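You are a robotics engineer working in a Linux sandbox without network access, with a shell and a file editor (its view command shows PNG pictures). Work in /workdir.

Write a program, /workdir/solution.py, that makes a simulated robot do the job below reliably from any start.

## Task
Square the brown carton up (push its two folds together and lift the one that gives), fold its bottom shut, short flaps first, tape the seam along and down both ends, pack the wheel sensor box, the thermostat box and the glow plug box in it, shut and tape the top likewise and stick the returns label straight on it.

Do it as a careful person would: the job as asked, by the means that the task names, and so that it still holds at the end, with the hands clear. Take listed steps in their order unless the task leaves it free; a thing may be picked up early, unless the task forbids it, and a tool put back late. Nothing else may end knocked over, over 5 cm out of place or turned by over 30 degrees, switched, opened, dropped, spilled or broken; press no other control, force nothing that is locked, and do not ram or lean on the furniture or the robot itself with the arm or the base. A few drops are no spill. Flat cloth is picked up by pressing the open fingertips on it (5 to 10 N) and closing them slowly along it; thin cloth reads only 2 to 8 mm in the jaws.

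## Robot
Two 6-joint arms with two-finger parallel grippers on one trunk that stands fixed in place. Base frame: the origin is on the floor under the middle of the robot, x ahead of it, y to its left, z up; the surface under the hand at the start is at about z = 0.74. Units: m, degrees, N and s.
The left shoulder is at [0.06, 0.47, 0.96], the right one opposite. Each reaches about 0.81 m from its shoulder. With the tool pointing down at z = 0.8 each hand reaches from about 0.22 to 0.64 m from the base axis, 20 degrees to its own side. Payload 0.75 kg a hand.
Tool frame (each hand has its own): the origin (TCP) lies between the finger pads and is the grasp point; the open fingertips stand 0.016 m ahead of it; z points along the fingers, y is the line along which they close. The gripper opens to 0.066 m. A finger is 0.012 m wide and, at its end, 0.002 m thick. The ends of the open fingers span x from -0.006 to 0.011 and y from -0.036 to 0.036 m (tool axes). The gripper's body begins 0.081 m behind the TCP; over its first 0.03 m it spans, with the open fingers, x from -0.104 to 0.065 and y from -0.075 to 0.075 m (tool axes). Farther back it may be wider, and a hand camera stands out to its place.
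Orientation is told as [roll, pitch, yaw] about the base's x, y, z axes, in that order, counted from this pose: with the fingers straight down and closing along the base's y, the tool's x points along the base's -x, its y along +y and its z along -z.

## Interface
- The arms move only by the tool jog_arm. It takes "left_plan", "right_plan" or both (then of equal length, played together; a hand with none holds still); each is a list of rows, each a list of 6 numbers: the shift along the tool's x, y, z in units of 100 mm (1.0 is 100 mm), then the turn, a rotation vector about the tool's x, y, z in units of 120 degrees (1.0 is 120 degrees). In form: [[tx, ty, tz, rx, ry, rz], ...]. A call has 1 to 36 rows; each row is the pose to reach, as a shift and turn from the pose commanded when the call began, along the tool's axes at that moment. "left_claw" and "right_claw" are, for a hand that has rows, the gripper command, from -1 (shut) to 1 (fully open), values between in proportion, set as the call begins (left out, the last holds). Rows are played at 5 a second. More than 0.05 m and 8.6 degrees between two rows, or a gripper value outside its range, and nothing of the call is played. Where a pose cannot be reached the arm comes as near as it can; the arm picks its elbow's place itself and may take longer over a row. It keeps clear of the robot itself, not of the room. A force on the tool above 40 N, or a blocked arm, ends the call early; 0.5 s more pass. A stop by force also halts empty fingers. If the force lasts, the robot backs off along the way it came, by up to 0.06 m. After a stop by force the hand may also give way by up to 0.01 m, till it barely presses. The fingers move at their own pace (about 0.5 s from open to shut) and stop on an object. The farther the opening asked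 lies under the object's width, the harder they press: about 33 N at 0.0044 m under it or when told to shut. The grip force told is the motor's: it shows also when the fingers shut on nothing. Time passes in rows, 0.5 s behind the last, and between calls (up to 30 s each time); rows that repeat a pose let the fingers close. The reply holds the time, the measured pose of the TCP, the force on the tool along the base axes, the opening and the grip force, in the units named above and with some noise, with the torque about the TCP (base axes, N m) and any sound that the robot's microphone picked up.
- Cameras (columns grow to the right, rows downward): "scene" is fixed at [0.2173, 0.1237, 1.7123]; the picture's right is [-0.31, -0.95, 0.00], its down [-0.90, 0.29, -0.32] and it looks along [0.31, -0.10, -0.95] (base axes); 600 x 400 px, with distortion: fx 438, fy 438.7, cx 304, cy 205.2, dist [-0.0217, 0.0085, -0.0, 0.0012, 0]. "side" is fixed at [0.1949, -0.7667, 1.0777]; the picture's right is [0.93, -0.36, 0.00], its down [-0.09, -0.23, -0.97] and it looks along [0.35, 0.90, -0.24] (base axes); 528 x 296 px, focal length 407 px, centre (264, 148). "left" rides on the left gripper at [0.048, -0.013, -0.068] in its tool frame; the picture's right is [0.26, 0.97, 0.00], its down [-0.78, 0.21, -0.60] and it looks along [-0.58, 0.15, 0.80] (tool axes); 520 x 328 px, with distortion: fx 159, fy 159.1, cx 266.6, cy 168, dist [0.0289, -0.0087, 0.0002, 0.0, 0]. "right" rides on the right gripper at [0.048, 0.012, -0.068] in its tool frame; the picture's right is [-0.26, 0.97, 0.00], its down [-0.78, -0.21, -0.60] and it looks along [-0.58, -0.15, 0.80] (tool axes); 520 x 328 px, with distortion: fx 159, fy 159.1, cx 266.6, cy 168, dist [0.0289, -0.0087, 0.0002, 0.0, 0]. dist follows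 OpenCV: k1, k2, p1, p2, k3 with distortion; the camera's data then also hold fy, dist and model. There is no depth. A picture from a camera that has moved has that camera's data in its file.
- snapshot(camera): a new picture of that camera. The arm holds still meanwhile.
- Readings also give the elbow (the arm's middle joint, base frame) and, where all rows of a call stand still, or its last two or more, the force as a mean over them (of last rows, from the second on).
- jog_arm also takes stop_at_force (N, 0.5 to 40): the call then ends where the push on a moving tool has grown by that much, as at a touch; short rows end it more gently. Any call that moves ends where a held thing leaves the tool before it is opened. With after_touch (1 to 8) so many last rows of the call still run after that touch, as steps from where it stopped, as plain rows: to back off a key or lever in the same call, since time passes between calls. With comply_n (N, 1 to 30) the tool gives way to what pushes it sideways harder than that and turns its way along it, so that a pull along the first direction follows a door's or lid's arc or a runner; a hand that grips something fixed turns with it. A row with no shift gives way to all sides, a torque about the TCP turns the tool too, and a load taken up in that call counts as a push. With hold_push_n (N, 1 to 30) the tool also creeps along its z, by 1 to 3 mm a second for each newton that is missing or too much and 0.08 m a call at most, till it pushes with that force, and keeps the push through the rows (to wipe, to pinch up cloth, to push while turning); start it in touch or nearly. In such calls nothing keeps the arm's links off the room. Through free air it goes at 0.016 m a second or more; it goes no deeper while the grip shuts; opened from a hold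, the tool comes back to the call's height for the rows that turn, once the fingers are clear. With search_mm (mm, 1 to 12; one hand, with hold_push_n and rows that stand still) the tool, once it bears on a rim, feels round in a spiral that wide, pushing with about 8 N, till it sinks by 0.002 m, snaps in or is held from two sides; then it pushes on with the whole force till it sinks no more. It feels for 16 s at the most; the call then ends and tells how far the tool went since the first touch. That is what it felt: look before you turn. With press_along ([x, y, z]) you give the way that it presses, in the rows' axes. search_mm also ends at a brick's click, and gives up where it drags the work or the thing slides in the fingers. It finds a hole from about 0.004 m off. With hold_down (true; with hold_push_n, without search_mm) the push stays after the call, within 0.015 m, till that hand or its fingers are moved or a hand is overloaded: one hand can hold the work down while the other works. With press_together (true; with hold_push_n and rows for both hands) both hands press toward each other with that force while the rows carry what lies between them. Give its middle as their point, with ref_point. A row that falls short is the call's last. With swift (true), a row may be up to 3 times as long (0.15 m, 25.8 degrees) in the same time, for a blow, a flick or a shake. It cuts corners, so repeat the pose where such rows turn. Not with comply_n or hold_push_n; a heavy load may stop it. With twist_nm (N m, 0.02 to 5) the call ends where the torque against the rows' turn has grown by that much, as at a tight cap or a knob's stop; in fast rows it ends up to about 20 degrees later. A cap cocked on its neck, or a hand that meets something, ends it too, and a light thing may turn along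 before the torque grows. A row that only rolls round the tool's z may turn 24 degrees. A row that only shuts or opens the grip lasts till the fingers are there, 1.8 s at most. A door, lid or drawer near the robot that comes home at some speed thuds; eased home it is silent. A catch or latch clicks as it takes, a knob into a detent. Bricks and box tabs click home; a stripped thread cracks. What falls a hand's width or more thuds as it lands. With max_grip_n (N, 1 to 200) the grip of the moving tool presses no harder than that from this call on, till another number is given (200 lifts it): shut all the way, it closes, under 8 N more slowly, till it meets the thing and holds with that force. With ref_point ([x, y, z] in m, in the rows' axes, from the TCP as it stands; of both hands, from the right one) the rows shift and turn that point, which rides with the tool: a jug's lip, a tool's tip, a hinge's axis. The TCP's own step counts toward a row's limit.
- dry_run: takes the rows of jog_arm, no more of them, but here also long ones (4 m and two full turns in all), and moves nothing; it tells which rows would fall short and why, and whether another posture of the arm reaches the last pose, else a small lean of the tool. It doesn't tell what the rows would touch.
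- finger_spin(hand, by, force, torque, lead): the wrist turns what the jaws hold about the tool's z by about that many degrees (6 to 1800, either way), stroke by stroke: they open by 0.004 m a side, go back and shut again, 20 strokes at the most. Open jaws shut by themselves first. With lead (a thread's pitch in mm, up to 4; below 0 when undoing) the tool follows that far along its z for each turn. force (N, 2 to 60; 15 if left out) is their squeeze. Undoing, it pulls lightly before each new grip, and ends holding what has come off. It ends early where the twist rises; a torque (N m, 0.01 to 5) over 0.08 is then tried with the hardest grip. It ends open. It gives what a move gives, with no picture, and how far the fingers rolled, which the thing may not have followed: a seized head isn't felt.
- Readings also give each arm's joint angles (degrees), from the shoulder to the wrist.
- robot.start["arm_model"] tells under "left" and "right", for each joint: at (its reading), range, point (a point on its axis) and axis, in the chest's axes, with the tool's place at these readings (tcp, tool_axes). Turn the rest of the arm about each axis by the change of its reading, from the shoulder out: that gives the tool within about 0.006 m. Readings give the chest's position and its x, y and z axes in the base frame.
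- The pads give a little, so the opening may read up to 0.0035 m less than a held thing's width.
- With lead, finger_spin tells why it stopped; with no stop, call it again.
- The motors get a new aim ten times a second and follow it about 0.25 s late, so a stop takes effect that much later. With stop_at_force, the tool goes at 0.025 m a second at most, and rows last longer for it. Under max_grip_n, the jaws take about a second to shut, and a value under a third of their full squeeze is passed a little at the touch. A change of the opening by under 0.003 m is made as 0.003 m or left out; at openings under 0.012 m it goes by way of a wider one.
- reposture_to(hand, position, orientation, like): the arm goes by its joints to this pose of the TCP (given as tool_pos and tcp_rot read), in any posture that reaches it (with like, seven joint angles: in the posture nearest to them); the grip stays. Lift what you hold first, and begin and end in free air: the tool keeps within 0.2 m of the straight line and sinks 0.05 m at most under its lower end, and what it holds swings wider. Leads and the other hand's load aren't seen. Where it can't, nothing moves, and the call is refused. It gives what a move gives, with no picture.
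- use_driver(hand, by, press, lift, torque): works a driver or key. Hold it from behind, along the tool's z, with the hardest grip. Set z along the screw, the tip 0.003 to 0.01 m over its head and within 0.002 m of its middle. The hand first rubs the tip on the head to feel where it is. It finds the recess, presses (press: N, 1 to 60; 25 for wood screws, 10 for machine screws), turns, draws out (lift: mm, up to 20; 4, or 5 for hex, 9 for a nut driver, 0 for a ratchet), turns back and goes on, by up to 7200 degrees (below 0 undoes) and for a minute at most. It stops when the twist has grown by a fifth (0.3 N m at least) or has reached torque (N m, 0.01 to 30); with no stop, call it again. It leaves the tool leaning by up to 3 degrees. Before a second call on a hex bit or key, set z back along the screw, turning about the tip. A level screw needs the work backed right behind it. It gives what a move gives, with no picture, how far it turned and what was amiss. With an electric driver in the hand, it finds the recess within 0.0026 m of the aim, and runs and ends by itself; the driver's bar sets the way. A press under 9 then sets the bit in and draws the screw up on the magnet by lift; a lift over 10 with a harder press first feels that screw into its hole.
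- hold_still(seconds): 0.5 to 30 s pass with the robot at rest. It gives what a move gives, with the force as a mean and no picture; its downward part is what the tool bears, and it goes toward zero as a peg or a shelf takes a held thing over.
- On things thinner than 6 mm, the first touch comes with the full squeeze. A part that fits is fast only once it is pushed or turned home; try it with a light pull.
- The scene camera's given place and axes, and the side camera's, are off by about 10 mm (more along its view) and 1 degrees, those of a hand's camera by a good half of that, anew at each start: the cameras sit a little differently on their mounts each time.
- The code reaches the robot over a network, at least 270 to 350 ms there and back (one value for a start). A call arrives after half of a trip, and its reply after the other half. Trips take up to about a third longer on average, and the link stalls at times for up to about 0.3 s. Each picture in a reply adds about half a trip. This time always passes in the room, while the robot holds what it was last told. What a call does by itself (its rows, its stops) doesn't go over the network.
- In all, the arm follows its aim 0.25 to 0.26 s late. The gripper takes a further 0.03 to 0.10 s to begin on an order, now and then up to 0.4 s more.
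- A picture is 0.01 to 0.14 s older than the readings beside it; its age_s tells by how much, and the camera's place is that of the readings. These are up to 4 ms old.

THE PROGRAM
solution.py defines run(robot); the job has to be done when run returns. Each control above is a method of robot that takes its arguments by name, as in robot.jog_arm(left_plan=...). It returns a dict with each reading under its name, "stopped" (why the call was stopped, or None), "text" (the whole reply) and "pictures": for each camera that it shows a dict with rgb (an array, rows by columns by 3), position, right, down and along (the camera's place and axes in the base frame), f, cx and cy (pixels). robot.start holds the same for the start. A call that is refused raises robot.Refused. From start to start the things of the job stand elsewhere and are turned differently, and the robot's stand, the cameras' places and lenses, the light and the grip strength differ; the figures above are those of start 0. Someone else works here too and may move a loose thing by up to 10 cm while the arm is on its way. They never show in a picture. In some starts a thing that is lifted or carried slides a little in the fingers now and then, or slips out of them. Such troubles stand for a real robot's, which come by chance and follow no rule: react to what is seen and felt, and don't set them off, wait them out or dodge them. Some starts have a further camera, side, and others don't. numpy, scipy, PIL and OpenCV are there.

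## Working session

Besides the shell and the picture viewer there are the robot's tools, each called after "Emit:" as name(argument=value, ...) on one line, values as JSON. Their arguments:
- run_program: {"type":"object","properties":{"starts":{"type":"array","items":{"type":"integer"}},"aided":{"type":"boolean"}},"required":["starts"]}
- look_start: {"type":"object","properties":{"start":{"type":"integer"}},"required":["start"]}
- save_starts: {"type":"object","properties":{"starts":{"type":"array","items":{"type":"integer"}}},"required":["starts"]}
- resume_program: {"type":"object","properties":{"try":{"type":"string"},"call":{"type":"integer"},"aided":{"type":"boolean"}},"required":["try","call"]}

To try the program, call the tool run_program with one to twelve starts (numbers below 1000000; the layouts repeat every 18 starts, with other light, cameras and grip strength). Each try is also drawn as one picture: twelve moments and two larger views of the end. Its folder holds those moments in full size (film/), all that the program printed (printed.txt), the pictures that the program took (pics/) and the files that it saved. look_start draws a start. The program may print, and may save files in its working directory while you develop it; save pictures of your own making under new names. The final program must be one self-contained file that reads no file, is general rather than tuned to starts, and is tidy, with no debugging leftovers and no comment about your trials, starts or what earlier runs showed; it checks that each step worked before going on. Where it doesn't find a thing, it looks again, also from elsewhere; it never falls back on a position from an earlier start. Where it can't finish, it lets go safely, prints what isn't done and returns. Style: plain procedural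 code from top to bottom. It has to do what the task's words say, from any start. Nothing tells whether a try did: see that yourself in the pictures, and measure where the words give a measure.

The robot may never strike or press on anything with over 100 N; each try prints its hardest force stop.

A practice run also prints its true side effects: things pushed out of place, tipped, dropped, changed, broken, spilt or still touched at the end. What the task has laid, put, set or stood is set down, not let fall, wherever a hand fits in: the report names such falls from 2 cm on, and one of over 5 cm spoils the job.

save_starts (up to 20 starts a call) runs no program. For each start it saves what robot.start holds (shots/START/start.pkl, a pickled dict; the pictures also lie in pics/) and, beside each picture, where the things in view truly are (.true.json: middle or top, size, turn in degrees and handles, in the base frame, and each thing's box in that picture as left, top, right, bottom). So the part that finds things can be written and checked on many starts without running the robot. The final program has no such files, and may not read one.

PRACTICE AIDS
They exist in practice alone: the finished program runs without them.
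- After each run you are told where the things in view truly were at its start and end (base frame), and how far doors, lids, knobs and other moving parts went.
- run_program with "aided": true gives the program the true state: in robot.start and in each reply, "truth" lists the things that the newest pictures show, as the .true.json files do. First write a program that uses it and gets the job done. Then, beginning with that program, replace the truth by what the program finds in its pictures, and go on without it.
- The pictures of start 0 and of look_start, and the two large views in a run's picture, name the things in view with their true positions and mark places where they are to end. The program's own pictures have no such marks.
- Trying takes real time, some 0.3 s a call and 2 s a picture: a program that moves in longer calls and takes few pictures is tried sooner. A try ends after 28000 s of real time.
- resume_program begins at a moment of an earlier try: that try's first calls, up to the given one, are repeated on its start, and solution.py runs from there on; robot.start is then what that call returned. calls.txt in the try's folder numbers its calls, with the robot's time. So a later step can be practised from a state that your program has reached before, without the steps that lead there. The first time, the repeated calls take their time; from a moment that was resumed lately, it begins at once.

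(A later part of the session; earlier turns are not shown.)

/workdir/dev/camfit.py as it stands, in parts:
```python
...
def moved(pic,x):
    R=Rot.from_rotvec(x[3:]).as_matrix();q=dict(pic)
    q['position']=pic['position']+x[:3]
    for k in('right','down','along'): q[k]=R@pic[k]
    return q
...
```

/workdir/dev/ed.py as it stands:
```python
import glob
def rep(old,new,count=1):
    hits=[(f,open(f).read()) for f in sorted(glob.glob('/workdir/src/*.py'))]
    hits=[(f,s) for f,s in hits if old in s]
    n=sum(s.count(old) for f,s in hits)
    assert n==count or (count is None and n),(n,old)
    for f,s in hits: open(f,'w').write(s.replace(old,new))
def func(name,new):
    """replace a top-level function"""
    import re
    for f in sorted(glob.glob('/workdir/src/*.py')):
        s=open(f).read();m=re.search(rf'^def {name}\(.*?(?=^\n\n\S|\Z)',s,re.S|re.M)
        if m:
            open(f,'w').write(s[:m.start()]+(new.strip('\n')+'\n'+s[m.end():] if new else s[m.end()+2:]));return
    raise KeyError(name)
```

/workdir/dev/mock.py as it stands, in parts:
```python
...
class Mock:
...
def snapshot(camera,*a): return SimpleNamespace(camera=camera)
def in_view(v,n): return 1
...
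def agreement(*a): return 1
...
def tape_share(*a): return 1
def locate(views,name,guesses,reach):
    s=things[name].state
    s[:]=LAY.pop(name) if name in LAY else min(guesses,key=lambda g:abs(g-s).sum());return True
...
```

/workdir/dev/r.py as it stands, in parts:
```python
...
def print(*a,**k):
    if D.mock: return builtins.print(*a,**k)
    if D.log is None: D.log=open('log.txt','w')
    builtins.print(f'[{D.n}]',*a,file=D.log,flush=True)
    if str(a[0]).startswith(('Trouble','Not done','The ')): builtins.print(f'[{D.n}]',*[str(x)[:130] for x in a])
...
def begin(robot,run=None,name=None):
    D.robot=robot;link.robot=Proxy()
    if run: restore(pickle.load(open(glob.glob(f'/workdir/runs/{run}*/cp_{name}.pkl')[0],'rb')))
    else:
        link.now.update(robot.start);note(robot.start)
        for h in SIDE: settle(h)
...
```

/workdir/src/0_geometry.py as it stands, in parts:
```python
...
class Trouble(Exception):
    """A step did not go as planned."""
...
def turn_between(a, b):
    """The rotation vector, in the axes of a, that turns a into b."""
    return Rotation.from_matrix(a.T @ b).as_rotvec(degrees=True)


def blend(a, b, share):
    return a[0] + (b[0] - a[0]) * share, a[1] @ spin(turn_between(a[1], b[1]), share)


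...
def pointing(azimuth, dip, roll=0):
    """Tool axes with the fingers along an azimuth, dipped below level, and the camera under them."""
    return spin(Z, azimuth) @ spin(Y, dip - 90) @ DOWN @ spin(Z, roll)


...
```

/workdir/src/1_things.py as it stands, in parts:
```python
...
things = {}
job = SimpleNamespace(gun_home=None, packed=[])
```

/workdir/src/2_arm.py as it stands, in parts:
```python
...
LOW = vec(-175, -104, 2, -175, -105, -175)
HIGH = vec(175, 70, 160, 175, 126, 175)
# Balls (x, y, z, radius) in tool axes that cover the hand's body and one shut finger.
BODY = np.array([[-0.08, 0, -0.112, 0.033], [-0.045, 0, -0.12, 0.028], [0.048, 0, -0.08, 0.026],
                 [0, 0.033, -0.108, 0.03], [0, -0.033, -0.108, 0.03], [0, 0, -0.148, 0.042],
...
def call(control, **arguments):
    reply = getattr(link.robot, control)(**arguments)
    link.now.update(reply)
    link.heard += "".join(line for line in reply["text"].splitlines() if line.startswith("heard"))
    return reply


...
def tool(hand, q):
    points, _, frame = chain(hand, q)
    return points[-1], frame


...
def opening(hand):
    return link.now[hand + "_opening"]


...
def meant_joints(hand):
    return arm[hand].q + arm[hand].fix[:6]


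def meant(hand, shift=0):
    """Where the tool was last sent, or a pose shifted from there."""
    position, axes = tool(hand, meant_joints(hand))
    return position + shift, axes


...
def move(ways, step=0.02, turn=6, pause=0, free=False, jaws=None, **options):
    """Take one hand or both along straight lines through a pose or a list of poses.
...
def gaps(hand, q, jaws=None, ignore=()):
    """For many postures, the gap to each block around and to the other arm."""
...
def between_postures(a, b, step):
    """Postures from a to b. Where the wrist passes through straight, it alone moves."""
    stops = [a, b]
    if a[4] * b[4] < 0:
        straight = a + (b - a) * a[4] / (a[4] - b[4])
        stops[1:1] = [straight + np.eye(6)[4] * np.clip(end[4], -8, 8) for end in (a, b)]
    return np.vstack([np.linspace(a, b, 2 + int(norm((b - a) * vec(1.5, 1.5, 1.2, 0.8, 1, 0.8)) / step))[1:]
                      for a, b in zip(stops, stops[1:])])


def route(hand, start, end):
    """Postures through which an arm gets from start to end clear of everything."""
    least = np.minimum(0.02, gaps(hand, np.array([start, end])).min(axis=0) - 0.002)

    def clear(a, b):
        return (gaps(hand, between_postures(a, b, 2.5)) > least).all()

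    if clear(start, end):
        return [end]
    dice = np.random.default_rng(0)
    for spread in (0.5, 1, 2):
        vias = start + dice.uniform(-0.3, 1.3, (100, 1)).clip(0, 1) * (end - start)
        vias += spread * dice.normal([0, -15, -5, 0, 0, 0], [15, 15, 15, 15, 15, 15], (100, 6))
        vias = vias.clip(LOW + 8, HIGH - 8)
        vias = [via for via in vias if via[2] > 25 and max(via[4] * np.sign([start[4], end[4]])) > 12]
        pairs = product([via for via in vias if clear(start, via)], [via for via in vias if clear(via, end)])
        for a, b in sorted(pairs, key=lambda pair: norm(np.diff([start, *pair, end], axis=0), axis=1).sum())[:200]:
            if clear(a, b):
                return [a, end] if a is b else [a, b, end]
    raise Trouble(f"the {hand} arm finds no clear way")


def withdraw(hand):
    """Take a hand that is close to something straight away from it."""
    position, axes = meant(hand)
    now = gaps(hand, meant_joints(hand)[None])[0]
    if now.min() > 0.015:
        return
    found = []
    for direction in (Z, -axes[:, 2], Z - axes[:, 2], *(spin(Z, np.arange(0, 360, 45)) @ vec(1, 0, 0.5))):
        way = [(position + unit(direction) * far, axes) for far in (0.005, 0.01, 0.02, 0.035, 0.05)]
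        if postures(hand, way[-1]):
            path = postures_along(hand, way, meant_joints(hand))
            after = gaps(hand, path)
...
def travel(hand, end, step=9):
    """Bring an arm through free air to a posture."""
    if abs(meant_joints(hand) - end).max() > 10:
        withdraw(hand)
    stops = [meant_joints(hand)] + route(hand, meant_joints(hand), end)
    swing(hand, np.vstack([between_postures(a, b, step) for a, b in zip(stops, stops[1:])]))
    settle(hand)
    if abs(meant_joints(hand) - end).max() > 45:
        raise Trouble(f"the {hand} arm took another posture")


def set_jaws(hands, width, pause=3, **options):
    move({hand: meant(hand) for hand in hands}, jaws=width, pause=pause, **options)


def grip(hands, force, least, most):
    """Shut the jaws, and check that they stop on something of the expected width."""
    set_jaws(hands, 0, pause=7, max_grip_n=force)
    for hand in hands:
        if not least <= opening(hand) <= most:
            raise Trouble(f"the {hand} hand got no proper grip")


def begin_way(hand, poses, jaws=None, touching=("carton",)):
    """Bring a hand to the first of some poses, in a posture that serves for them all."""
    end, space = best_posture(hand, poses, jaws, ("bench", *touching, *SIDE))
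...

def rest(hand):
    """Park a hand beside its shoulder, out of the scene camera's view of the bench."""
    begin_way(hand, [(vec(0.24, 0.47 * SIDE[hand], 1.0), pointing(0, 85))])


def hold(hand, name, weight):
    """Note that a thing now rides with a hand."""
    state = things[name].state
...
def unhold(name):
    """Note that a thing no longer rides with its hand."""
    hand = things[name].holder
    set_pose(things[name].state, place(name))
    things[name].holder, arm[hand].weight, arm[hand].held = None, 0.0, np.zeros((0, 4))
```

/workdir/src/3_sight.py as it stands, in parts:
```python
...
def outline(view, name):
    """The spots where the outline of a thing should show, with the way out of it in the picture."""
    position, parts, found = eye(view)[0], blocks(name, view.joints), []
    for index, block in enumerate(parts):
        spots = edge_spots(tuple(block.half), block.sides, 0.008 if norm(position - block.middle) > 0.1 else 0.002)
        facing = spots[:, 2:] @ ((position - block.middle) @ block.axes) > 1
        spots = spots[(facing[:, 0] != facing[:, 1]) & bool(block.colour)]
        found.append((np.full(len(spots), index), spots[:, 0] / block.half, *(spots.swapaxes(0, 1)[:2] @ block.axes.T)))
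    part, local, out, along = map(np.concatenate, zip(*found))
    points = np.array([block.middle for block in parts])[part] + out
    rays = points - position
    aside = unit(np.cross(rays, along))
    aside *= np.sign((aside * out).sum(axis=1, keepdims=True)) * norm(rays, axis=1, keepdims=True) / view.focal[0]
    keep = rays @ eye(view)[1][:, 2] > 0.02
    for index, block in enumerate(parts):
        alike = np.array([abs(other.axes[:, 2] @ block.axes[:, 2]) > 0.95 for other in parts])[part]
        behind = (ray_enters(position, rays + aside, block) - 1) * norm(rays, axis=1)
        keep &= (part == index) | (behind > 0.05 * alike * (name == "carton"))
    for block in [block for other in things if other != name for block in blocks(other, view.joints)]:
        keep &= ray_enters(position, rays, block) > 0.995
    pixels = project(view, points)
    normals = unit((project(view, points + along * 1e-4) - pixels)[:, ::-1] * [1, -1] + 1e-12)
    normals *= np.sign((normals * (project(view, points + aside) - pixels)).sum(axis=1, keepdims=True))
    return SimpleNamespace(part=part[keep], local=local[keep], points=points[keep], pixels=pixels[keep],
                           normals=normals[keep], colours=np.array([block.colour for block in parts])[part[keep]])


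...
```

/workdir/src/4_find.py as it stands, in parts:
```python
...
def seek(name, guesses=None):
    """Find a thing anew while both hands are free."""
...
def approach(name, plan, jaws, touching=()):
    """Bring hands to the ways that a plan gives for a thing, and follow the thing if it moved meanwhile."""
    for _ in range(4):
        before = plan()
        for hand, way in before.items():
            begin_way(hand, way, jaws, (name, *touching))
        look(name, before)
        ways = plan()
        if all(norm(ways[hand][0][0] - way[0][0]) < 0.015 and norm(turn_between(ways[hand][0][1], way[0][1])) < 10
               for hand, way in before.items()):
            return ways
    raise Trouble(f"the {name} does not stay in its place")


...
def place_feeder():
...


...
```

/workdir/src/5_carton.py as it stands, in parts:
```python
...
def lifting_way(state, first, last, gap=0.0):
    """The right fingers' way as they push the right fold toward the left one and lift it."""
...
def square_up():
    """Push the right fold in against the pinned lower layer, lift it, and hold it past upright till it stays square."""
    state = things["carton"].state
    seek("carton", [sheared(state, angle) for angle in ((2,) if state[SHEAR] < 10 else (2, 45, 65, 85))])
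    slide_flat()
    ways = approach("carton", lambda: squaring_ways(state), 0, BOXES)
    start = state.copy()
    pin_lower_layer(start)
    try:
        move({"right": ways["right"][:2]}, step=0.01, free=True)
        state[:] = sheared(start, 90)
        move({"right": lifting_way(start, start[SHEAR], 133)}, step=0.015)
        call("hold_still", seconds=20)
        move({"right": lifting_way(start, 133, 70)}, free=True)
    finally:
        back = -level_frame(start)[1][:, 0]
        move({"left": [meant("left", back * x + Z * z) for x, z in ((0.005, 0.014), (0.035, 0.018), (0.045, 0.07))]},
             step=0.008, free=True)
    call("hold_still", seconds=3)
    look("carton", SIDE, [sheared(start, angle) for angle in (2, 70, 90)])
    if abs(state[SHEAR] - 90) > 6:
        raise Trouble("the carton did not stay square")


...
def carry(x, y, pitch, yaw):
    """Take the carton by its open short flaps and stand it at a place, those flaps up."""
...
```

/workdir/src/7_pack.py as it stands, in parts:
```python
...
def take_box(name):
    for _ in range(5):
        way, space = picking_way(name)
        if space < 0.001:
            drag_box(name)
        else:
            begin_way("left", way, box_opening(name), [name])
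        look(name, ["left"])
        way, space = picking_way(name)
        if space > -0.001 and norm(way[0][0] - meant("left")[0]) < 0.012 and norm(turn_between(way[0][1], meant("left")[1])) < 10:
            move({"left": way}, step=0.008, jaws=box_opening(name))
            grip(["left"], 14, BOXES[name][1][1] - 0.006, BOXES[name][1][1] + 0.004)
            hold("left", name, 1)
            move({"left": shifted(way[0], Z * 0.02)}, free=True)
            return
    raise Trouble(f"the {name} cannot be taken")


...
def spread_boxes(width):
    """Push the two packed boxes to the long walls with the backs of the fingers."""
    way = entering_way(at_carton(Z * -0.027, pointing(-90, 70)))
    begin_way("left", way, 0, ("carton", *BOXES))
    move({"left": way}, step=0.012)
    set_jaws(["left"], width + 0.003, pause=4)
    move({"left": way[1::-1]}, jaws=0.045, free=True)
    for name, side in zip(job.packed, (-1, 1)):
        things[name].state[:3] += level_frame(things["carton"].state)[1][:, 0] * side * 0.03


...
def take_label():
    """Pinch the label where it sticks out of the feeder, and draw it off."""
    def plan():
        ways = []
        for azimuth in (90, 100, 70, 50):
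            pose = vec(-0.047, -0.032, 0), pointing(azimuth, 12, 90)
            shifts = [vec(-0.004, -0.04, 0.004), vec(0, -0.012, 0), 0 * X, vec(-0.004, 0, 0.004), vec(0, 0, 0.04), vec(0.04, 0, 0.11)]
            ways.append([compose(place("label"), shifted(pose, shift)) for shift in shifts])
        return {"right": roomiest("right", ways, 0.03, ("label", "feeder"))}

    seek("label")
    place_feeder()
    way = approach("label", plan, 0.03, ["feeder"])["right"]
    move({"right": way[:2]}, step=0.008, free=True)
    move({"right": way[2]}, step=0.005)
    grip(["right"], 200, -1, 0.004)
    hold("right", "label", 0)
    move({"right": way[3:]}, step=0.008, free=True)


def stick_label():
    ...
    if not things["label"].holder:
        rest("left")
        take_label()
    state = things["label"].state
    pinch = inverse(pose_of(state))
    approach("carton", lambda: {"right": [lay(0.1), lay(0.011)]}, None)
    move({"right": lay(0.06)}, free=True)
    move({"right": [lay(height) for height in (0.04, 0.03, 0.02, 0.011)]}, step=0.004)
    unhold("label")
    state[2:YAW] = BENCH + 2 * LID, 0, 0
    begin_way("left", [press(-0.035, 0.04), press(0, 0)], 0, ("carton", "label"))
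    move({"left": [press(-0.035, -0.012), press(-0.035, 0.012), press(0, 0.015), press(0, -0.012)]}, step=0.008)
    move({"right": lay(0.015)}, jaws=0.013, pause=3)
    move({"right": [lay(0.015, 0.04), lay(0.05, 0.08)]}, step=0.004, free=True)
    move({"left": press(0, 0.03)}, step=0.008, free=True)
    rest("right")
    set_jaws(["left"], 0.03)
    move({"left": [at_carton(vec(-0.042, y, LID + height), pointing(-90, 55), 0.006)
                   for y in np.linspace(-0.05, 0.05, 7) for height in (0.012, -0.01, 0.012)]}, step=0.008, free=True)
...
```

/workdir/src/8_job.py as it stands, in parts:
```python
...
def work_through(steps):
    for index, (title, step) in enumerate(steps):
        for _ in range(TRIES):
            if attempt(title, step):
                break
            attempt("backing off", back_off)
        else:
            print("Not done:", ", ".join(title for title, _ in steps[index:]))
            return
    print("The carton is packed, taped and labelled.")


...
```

View /workdir/v/a.png

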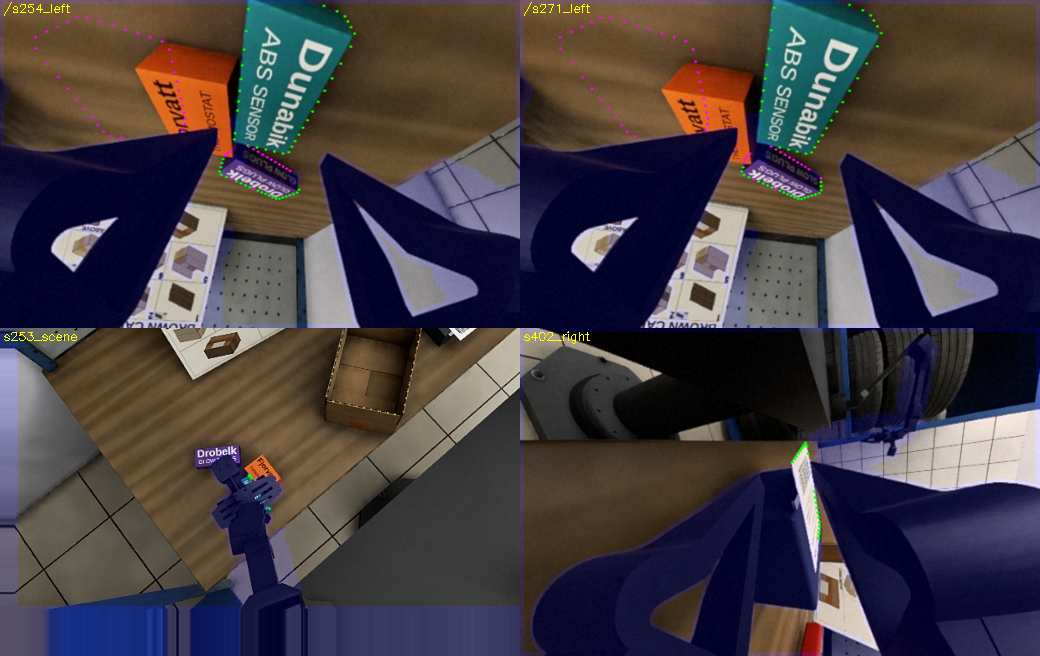

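```bash
cd /workdir; cat > /tmp/e.py <<'E'
exec(open('/workdir/dev/ed.py').read())
func('route','''
def route(hand, start, end):
    """Postures through which an arm gets from start to end clear of everything: two trees grow till they meet."""
    least = np.minimum(0.02, gaps(hand, np.array([start, end])).min(axis=0) - 0.002)

    def clear(a, b):
        return (gaps(hand, between_postures(a, b, 2.5)) > least).all()

    def nearest(tree, q):
        return min(tree, key=lambda branch: norm((branch[-1] - q) * LEVERS))

    def straightened(path):
        last = next(k for k in range(len(path) - 1, 0, -1) if k == 1 or clear(path[0], path[k]))
        return [path[0]] + (straightened(path[last:]) if last < len(path) - 1 else [end])

    if clear(start, end):
        return [start, end]
    dice, trees, found = np.random.default_rng(int(link.now["time_s"])), ([[start]], [[end]]), []
    for count in range(2400):
        own, other = trees[count % 2], trees[1 - count % 2]
        aim = start + dice.uniform(-0.3, 1.3, 1).clip(0, 1) * (end - start)
        aim += dice.normal([0, -8, -3, 0, 0, 0], 12) * dice.uniform(1, 1.5 + count / 300)
        branch = nearest(own, aim)
        via = branch[-1] + (aim - branch[-1]) * min(1, dice.choice((8, 20, 60)) / norm(aim - branch[-1]))
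        via = via.clip(LOW + [8, 8, 23, 8, 8, 8], HIGH - 6)
        if max(via[4] * np.sign([start[4], end[4]])) > 12 and clear(branch[-1], via):
            own.append(branch + [via])
            if clear(via, nearest(other, via)[-1]):
                found.append(straightened(nearest(trees[0], via) + nearest(trees[1], via)[::-1]))
        if len(found) > 8 - count / 50 and found:
            return min(found, key=lambda path: norm(np.diff(path, axis=0) * LEVERS, axis=1).sum())
    raise Trouble(f"the {hand} arm finds no clear way")
''')
rep('''    stops = [meant_joints(hand)] + route(hand, meant_joints(hand), end)''','''    stops = route(hand, meant_joints(hand), end)''')
rep('''norm((b - a) * vec(1.5, 1.5, 1.2, 0.8, 1, 0.8))''','''norm((b - a) * LEVERS)''')
rep('''HIGH = vec(175, 70, 160, 175, 126, 175)
''','''HIGH = vec(175, 70, 160, 175, 126, 175)
LEVERS = vec(1.5, 1.5, 1.2, 0.8, 1, 0.8)
''')
func('grip','''
def grip(hands, force, least, most):
    """Shut the jaws, and open them again unless they stop on something of the expected width."""
    before = min(map(opening, hands))
    set_jaws(hands, 0, pause=7, max_grip_n=force)
    for hand in hands:
        if not least <= opening(hand) <= most:
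            set_jaws(hands, before)
            raise Trouble(f"the {hand} hand got no proper grip")
''')
func('rest','''
def rest(hand):
    """Park a hand beside its shoulder, out of the scene camera's view of the bench."""
    pose = vec(0.24, 0.47 * SIDE[hand], 1.0), pointing(0, 85)
    if not alike(meant(hand), pose):
        begin_way(hand, [pose])
''')
rep('''def blend(a, b, share):''','''def alike(a, b):
    return norm(a[0] - b[0]) < 0.014 and norm(turn_between(a[1], b[1])) < 10


def blend(a, b, share):''')
rep('''        alike = np.array(''','''        parallel = np.array(''')
rep('0.05 * alike *','0.05 * parallel *')
rep('''        if all(norm(ways[hand][0][0] - way[0][0]) < 0.015 and norm(turn_between(ways[hand][0][1], way[0][1])) < 10
               for hand, way in before.items()):''','''        if all(alike(ways[hand][0], way[0]) for hand, way in before.items()):''')
rep('''norm(way[0][0] - meant("left")[0]) < 0.012 and norm(turn_between(way[0][1], meant("left")[1])) < 10:''','''alike(way[0], meant("left")):''')
func('look','''
def usual_reach(name):
    return 0.11, 0.11, 90 if name in BOXES else 30


def look(name, hands=(), guesses=None):
    """Find a thing anew, near where it is expected, and give the views that it was found in."""
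    views = [snapshot(camera) for camera in ("scene", *hands)]
    guesses = guesses or [things[name].state.copy()]
    for view in sorted(views, key=lambda view: view.camera == "scene" and in_view(view, name) < 0.5):
        if locate([view] + [other for other in views if other is not view], name, guesses, usual_reach(name)):
            keep_track(views)
            return views
    raise Trouble(f"the {name} is not seen where it should be")


def keep_track(views):
    """Follow the things that wait on the bench, as they may have been moved."""
    for name in ("gun", "label", *BOXES):
        if not things[name].holder and name not in job.placed:
            showing = [view for view in views if in_view(view, name) > 0.7][:1]
            if showing and agreement(showing, name) < SURE:
                locate(showing, name, [things[name].state.copy()], usual_reach(name), 0.65)
            if name == "label":
                place_feeder()
''')
rep('job.packed','job.placed',None);rep('packed=[]','placed=[]')
rep('''    unhold("label")
''','''    unhold("label")
    job.placed.append("label")
''')
rep('''    seek("label")
    place_feeder()
''','''    seek("label")
''')
rep('''            pose = vec(-0.047, -0.032, 0), pointing(azimuth, 12, 90)
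''','''            out = max(-0.03 * cos(azimuth), 0.016 * cos(azimuth)) + 0.002 * job.failures
            pose = vec(-0.047 - out, -0.032, 0), pointing(azimuth, 12, 90)
''')
rep('placed=[])','placed=[], failures=0)')
rep('''        for _ in range(TRIES):
''','''        for job.failures in range(TRIES):
''')
rep('''        move({"right": lifting_way(start, start[SHEAR], 133)}, step=0.015)
        call("hold_still", seconds=20)
        move({"right": lifting_way(start, 133, 70)}, free=True)''','''        move({"right": lifting_way(start, start[SHEAR], farthest)}, step=0.015)
        call("hold_still", seconds=20)
        move({"right": lifting_way(start, farthest, 70)}, free=True)''')
rep('''    start = state.copy()
    pin_lower''','''    start, farthest = state.copy(), 134.5 if state[SHEAR] < 75 else 138
    pin_lower''')
rep('((0.005, 0.014), (0.035, 0.018), (0.045, 0.07))','((0.005, 0.014), (0.022, 0.02), (0.035, 0.07))')
rep('if abs(state[SHEAR] - 90) > 6:','if not 86 - job.failures < state[SHEAR] < 98:')
E
python /tmp/e.py; sed -i 's/^def locate(views,name,guesses,reach):/def locate(views,name,guesses,*a):/' dev/mock.py
cat > /tmp/a.py <<'E'
exec(open('/workdir/dev/mock.py').read().split('ALL=pickle')[0])
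for run in('077_start25','077_start26'):
  for k in range(3):
    m=Mock();begin(m,run,2);m.t=k
    for h in SIDE: m.q[h]=arm[h].q;m.cmd[h]=arm[h].aim;m.o[h]=opening(h)
    _r=route
    def route(*a):
        t=time.time();p=_r(*a);print(a[0],len(p),round(time.time()-t,1),[fmt(tool(a[0],q)[0]) for q in p]);return p
    try: carry(.41,0,180,0)
    except Trouble as e: print(e)
    route=_r
E
python /tmp/a.py
```

```text
left 5 1.2 ['(306,58,810)', '(43,-65,1207)', '(323,166,931)', '(338,216,894)', '(343,207,860)']
right 4 0.4 ['(417,-114,889)', '(289,-112,950)', '(303,-2,914)', '(328,-35,865)']Traceback (most recent call last):
  File "/tmp/a.py", line 9, in <module>
    try: carry(.41,0,180,0)
         ~~~~~^^^^^^^^^^^^^
  File "/workdir/src/5_carton.py", line 159, in carry
    ways = approach("carton", plan, 0.04)
  File "/workdir/src/4_find.py", line 119, in approach
    look(name, before)
    ~~~~^^^^^^^^^^^^^^
  File "/workdir/src/4_find.py", line 56, in look
    if locate([view] + [other for other in views if other is not view], name, guesses, usual_reach(name)):
       ~~~~~~^^^^^^^^^^^^^^^^^^^^^^^^^^^^^^^^^^^^^^^^^^^^^^^^^^^^^^^^^^^^^^^^^^^^^^^^^^^^^^^^^^^^^^^^^^^^
  File "<string>", line 55, in locate
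NameError: name 'LAY' is not defined
```

```bash
cd /workdir; cat > /tmp/e.py <<'E'
exec(open('/workdir/dev/ed.py').read())
rep('''    def straightened(path):
        last = next(k for k in range(len(path) - 1, 0, -1) if k == 1 or clear(path[0], path[k]))
        return [path[0]] + (straightened(path[last:]) if last < len(path) - 1 else [end])
''','''    def cut_corners(path):
        path = np.vstack([path[0], *[np.linspace(a, b, 6)[1:] for a, b in zip(path, path[1:])]])
        kept = [0]
        while kept[-1] < len(path) - 1:
            ahead = (k for k in range(len(path) - 1, kept[-1], -1) if clear(path[kept[-1]], path[k]))
            kept.append(next((k for k in ahead if abs(path[k][4]) > 12 or k == len(path) - 1), kept[-1] // 5 * 5 + 5))
        return path[kept]
''')
rep('''found.append(straightened(nearest(trees[0], via) + nearest(trees[1], via)[::-1]))''','''found.append(cut_corners(cut_corners(nearest(trees[1], via) + nearest(trees[0], via)[::-1])[::-1]))''')
E
python /tmp/e.py; sed -i '1a LAY={}' /tmp/a.py; python /tmp/a.py | tr -d "'"
```

```text
left 5 1.9 [(306,58,810), (148,-0,890), (291,165,935), (334,195,908), (343,207,860)]
right 3 2.0 [(417,-114,889), (234,-58,914), (328,-35,865)]
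left 4 4.4 [(306,58,810), (257,144,928), (337,222,902), (343,207,860)]
right 4 3.0 [(417,-114,889), (311,-171,824), (320,-48,858), (328,-35,865)]
left 4 3.4 [(306,58,810), (243,144,886), (334,214,925), (343,207,860)]
right 4 2.9 [(417,-114,889), (285,-65,900), (312,-16,877), (328,-35,865)]
left 5 2.0 [(309,78,809), (327,154,825), (296,258,814), (338,238,929), (349,228,859)]
right 4 3.9 [(419,-92,892), (351,-64,877), (322,-27,861), (335,-14,866)]
left 4 4.2 [(309,78,809), (237,87,968), (340,247,915), (349,228,859)]
right 4 3.2 [(419,-92,892), (311,-148,814), (326,-25,860), (335,-14,866)]
left 4 3.5 [(309,78,809), (297,159,910), (336,240,937), (349,228,859)]
right 4 2.8 [(419,-92,892), (311,-148,814), (326,-25,860), (335,-14,866)]
```

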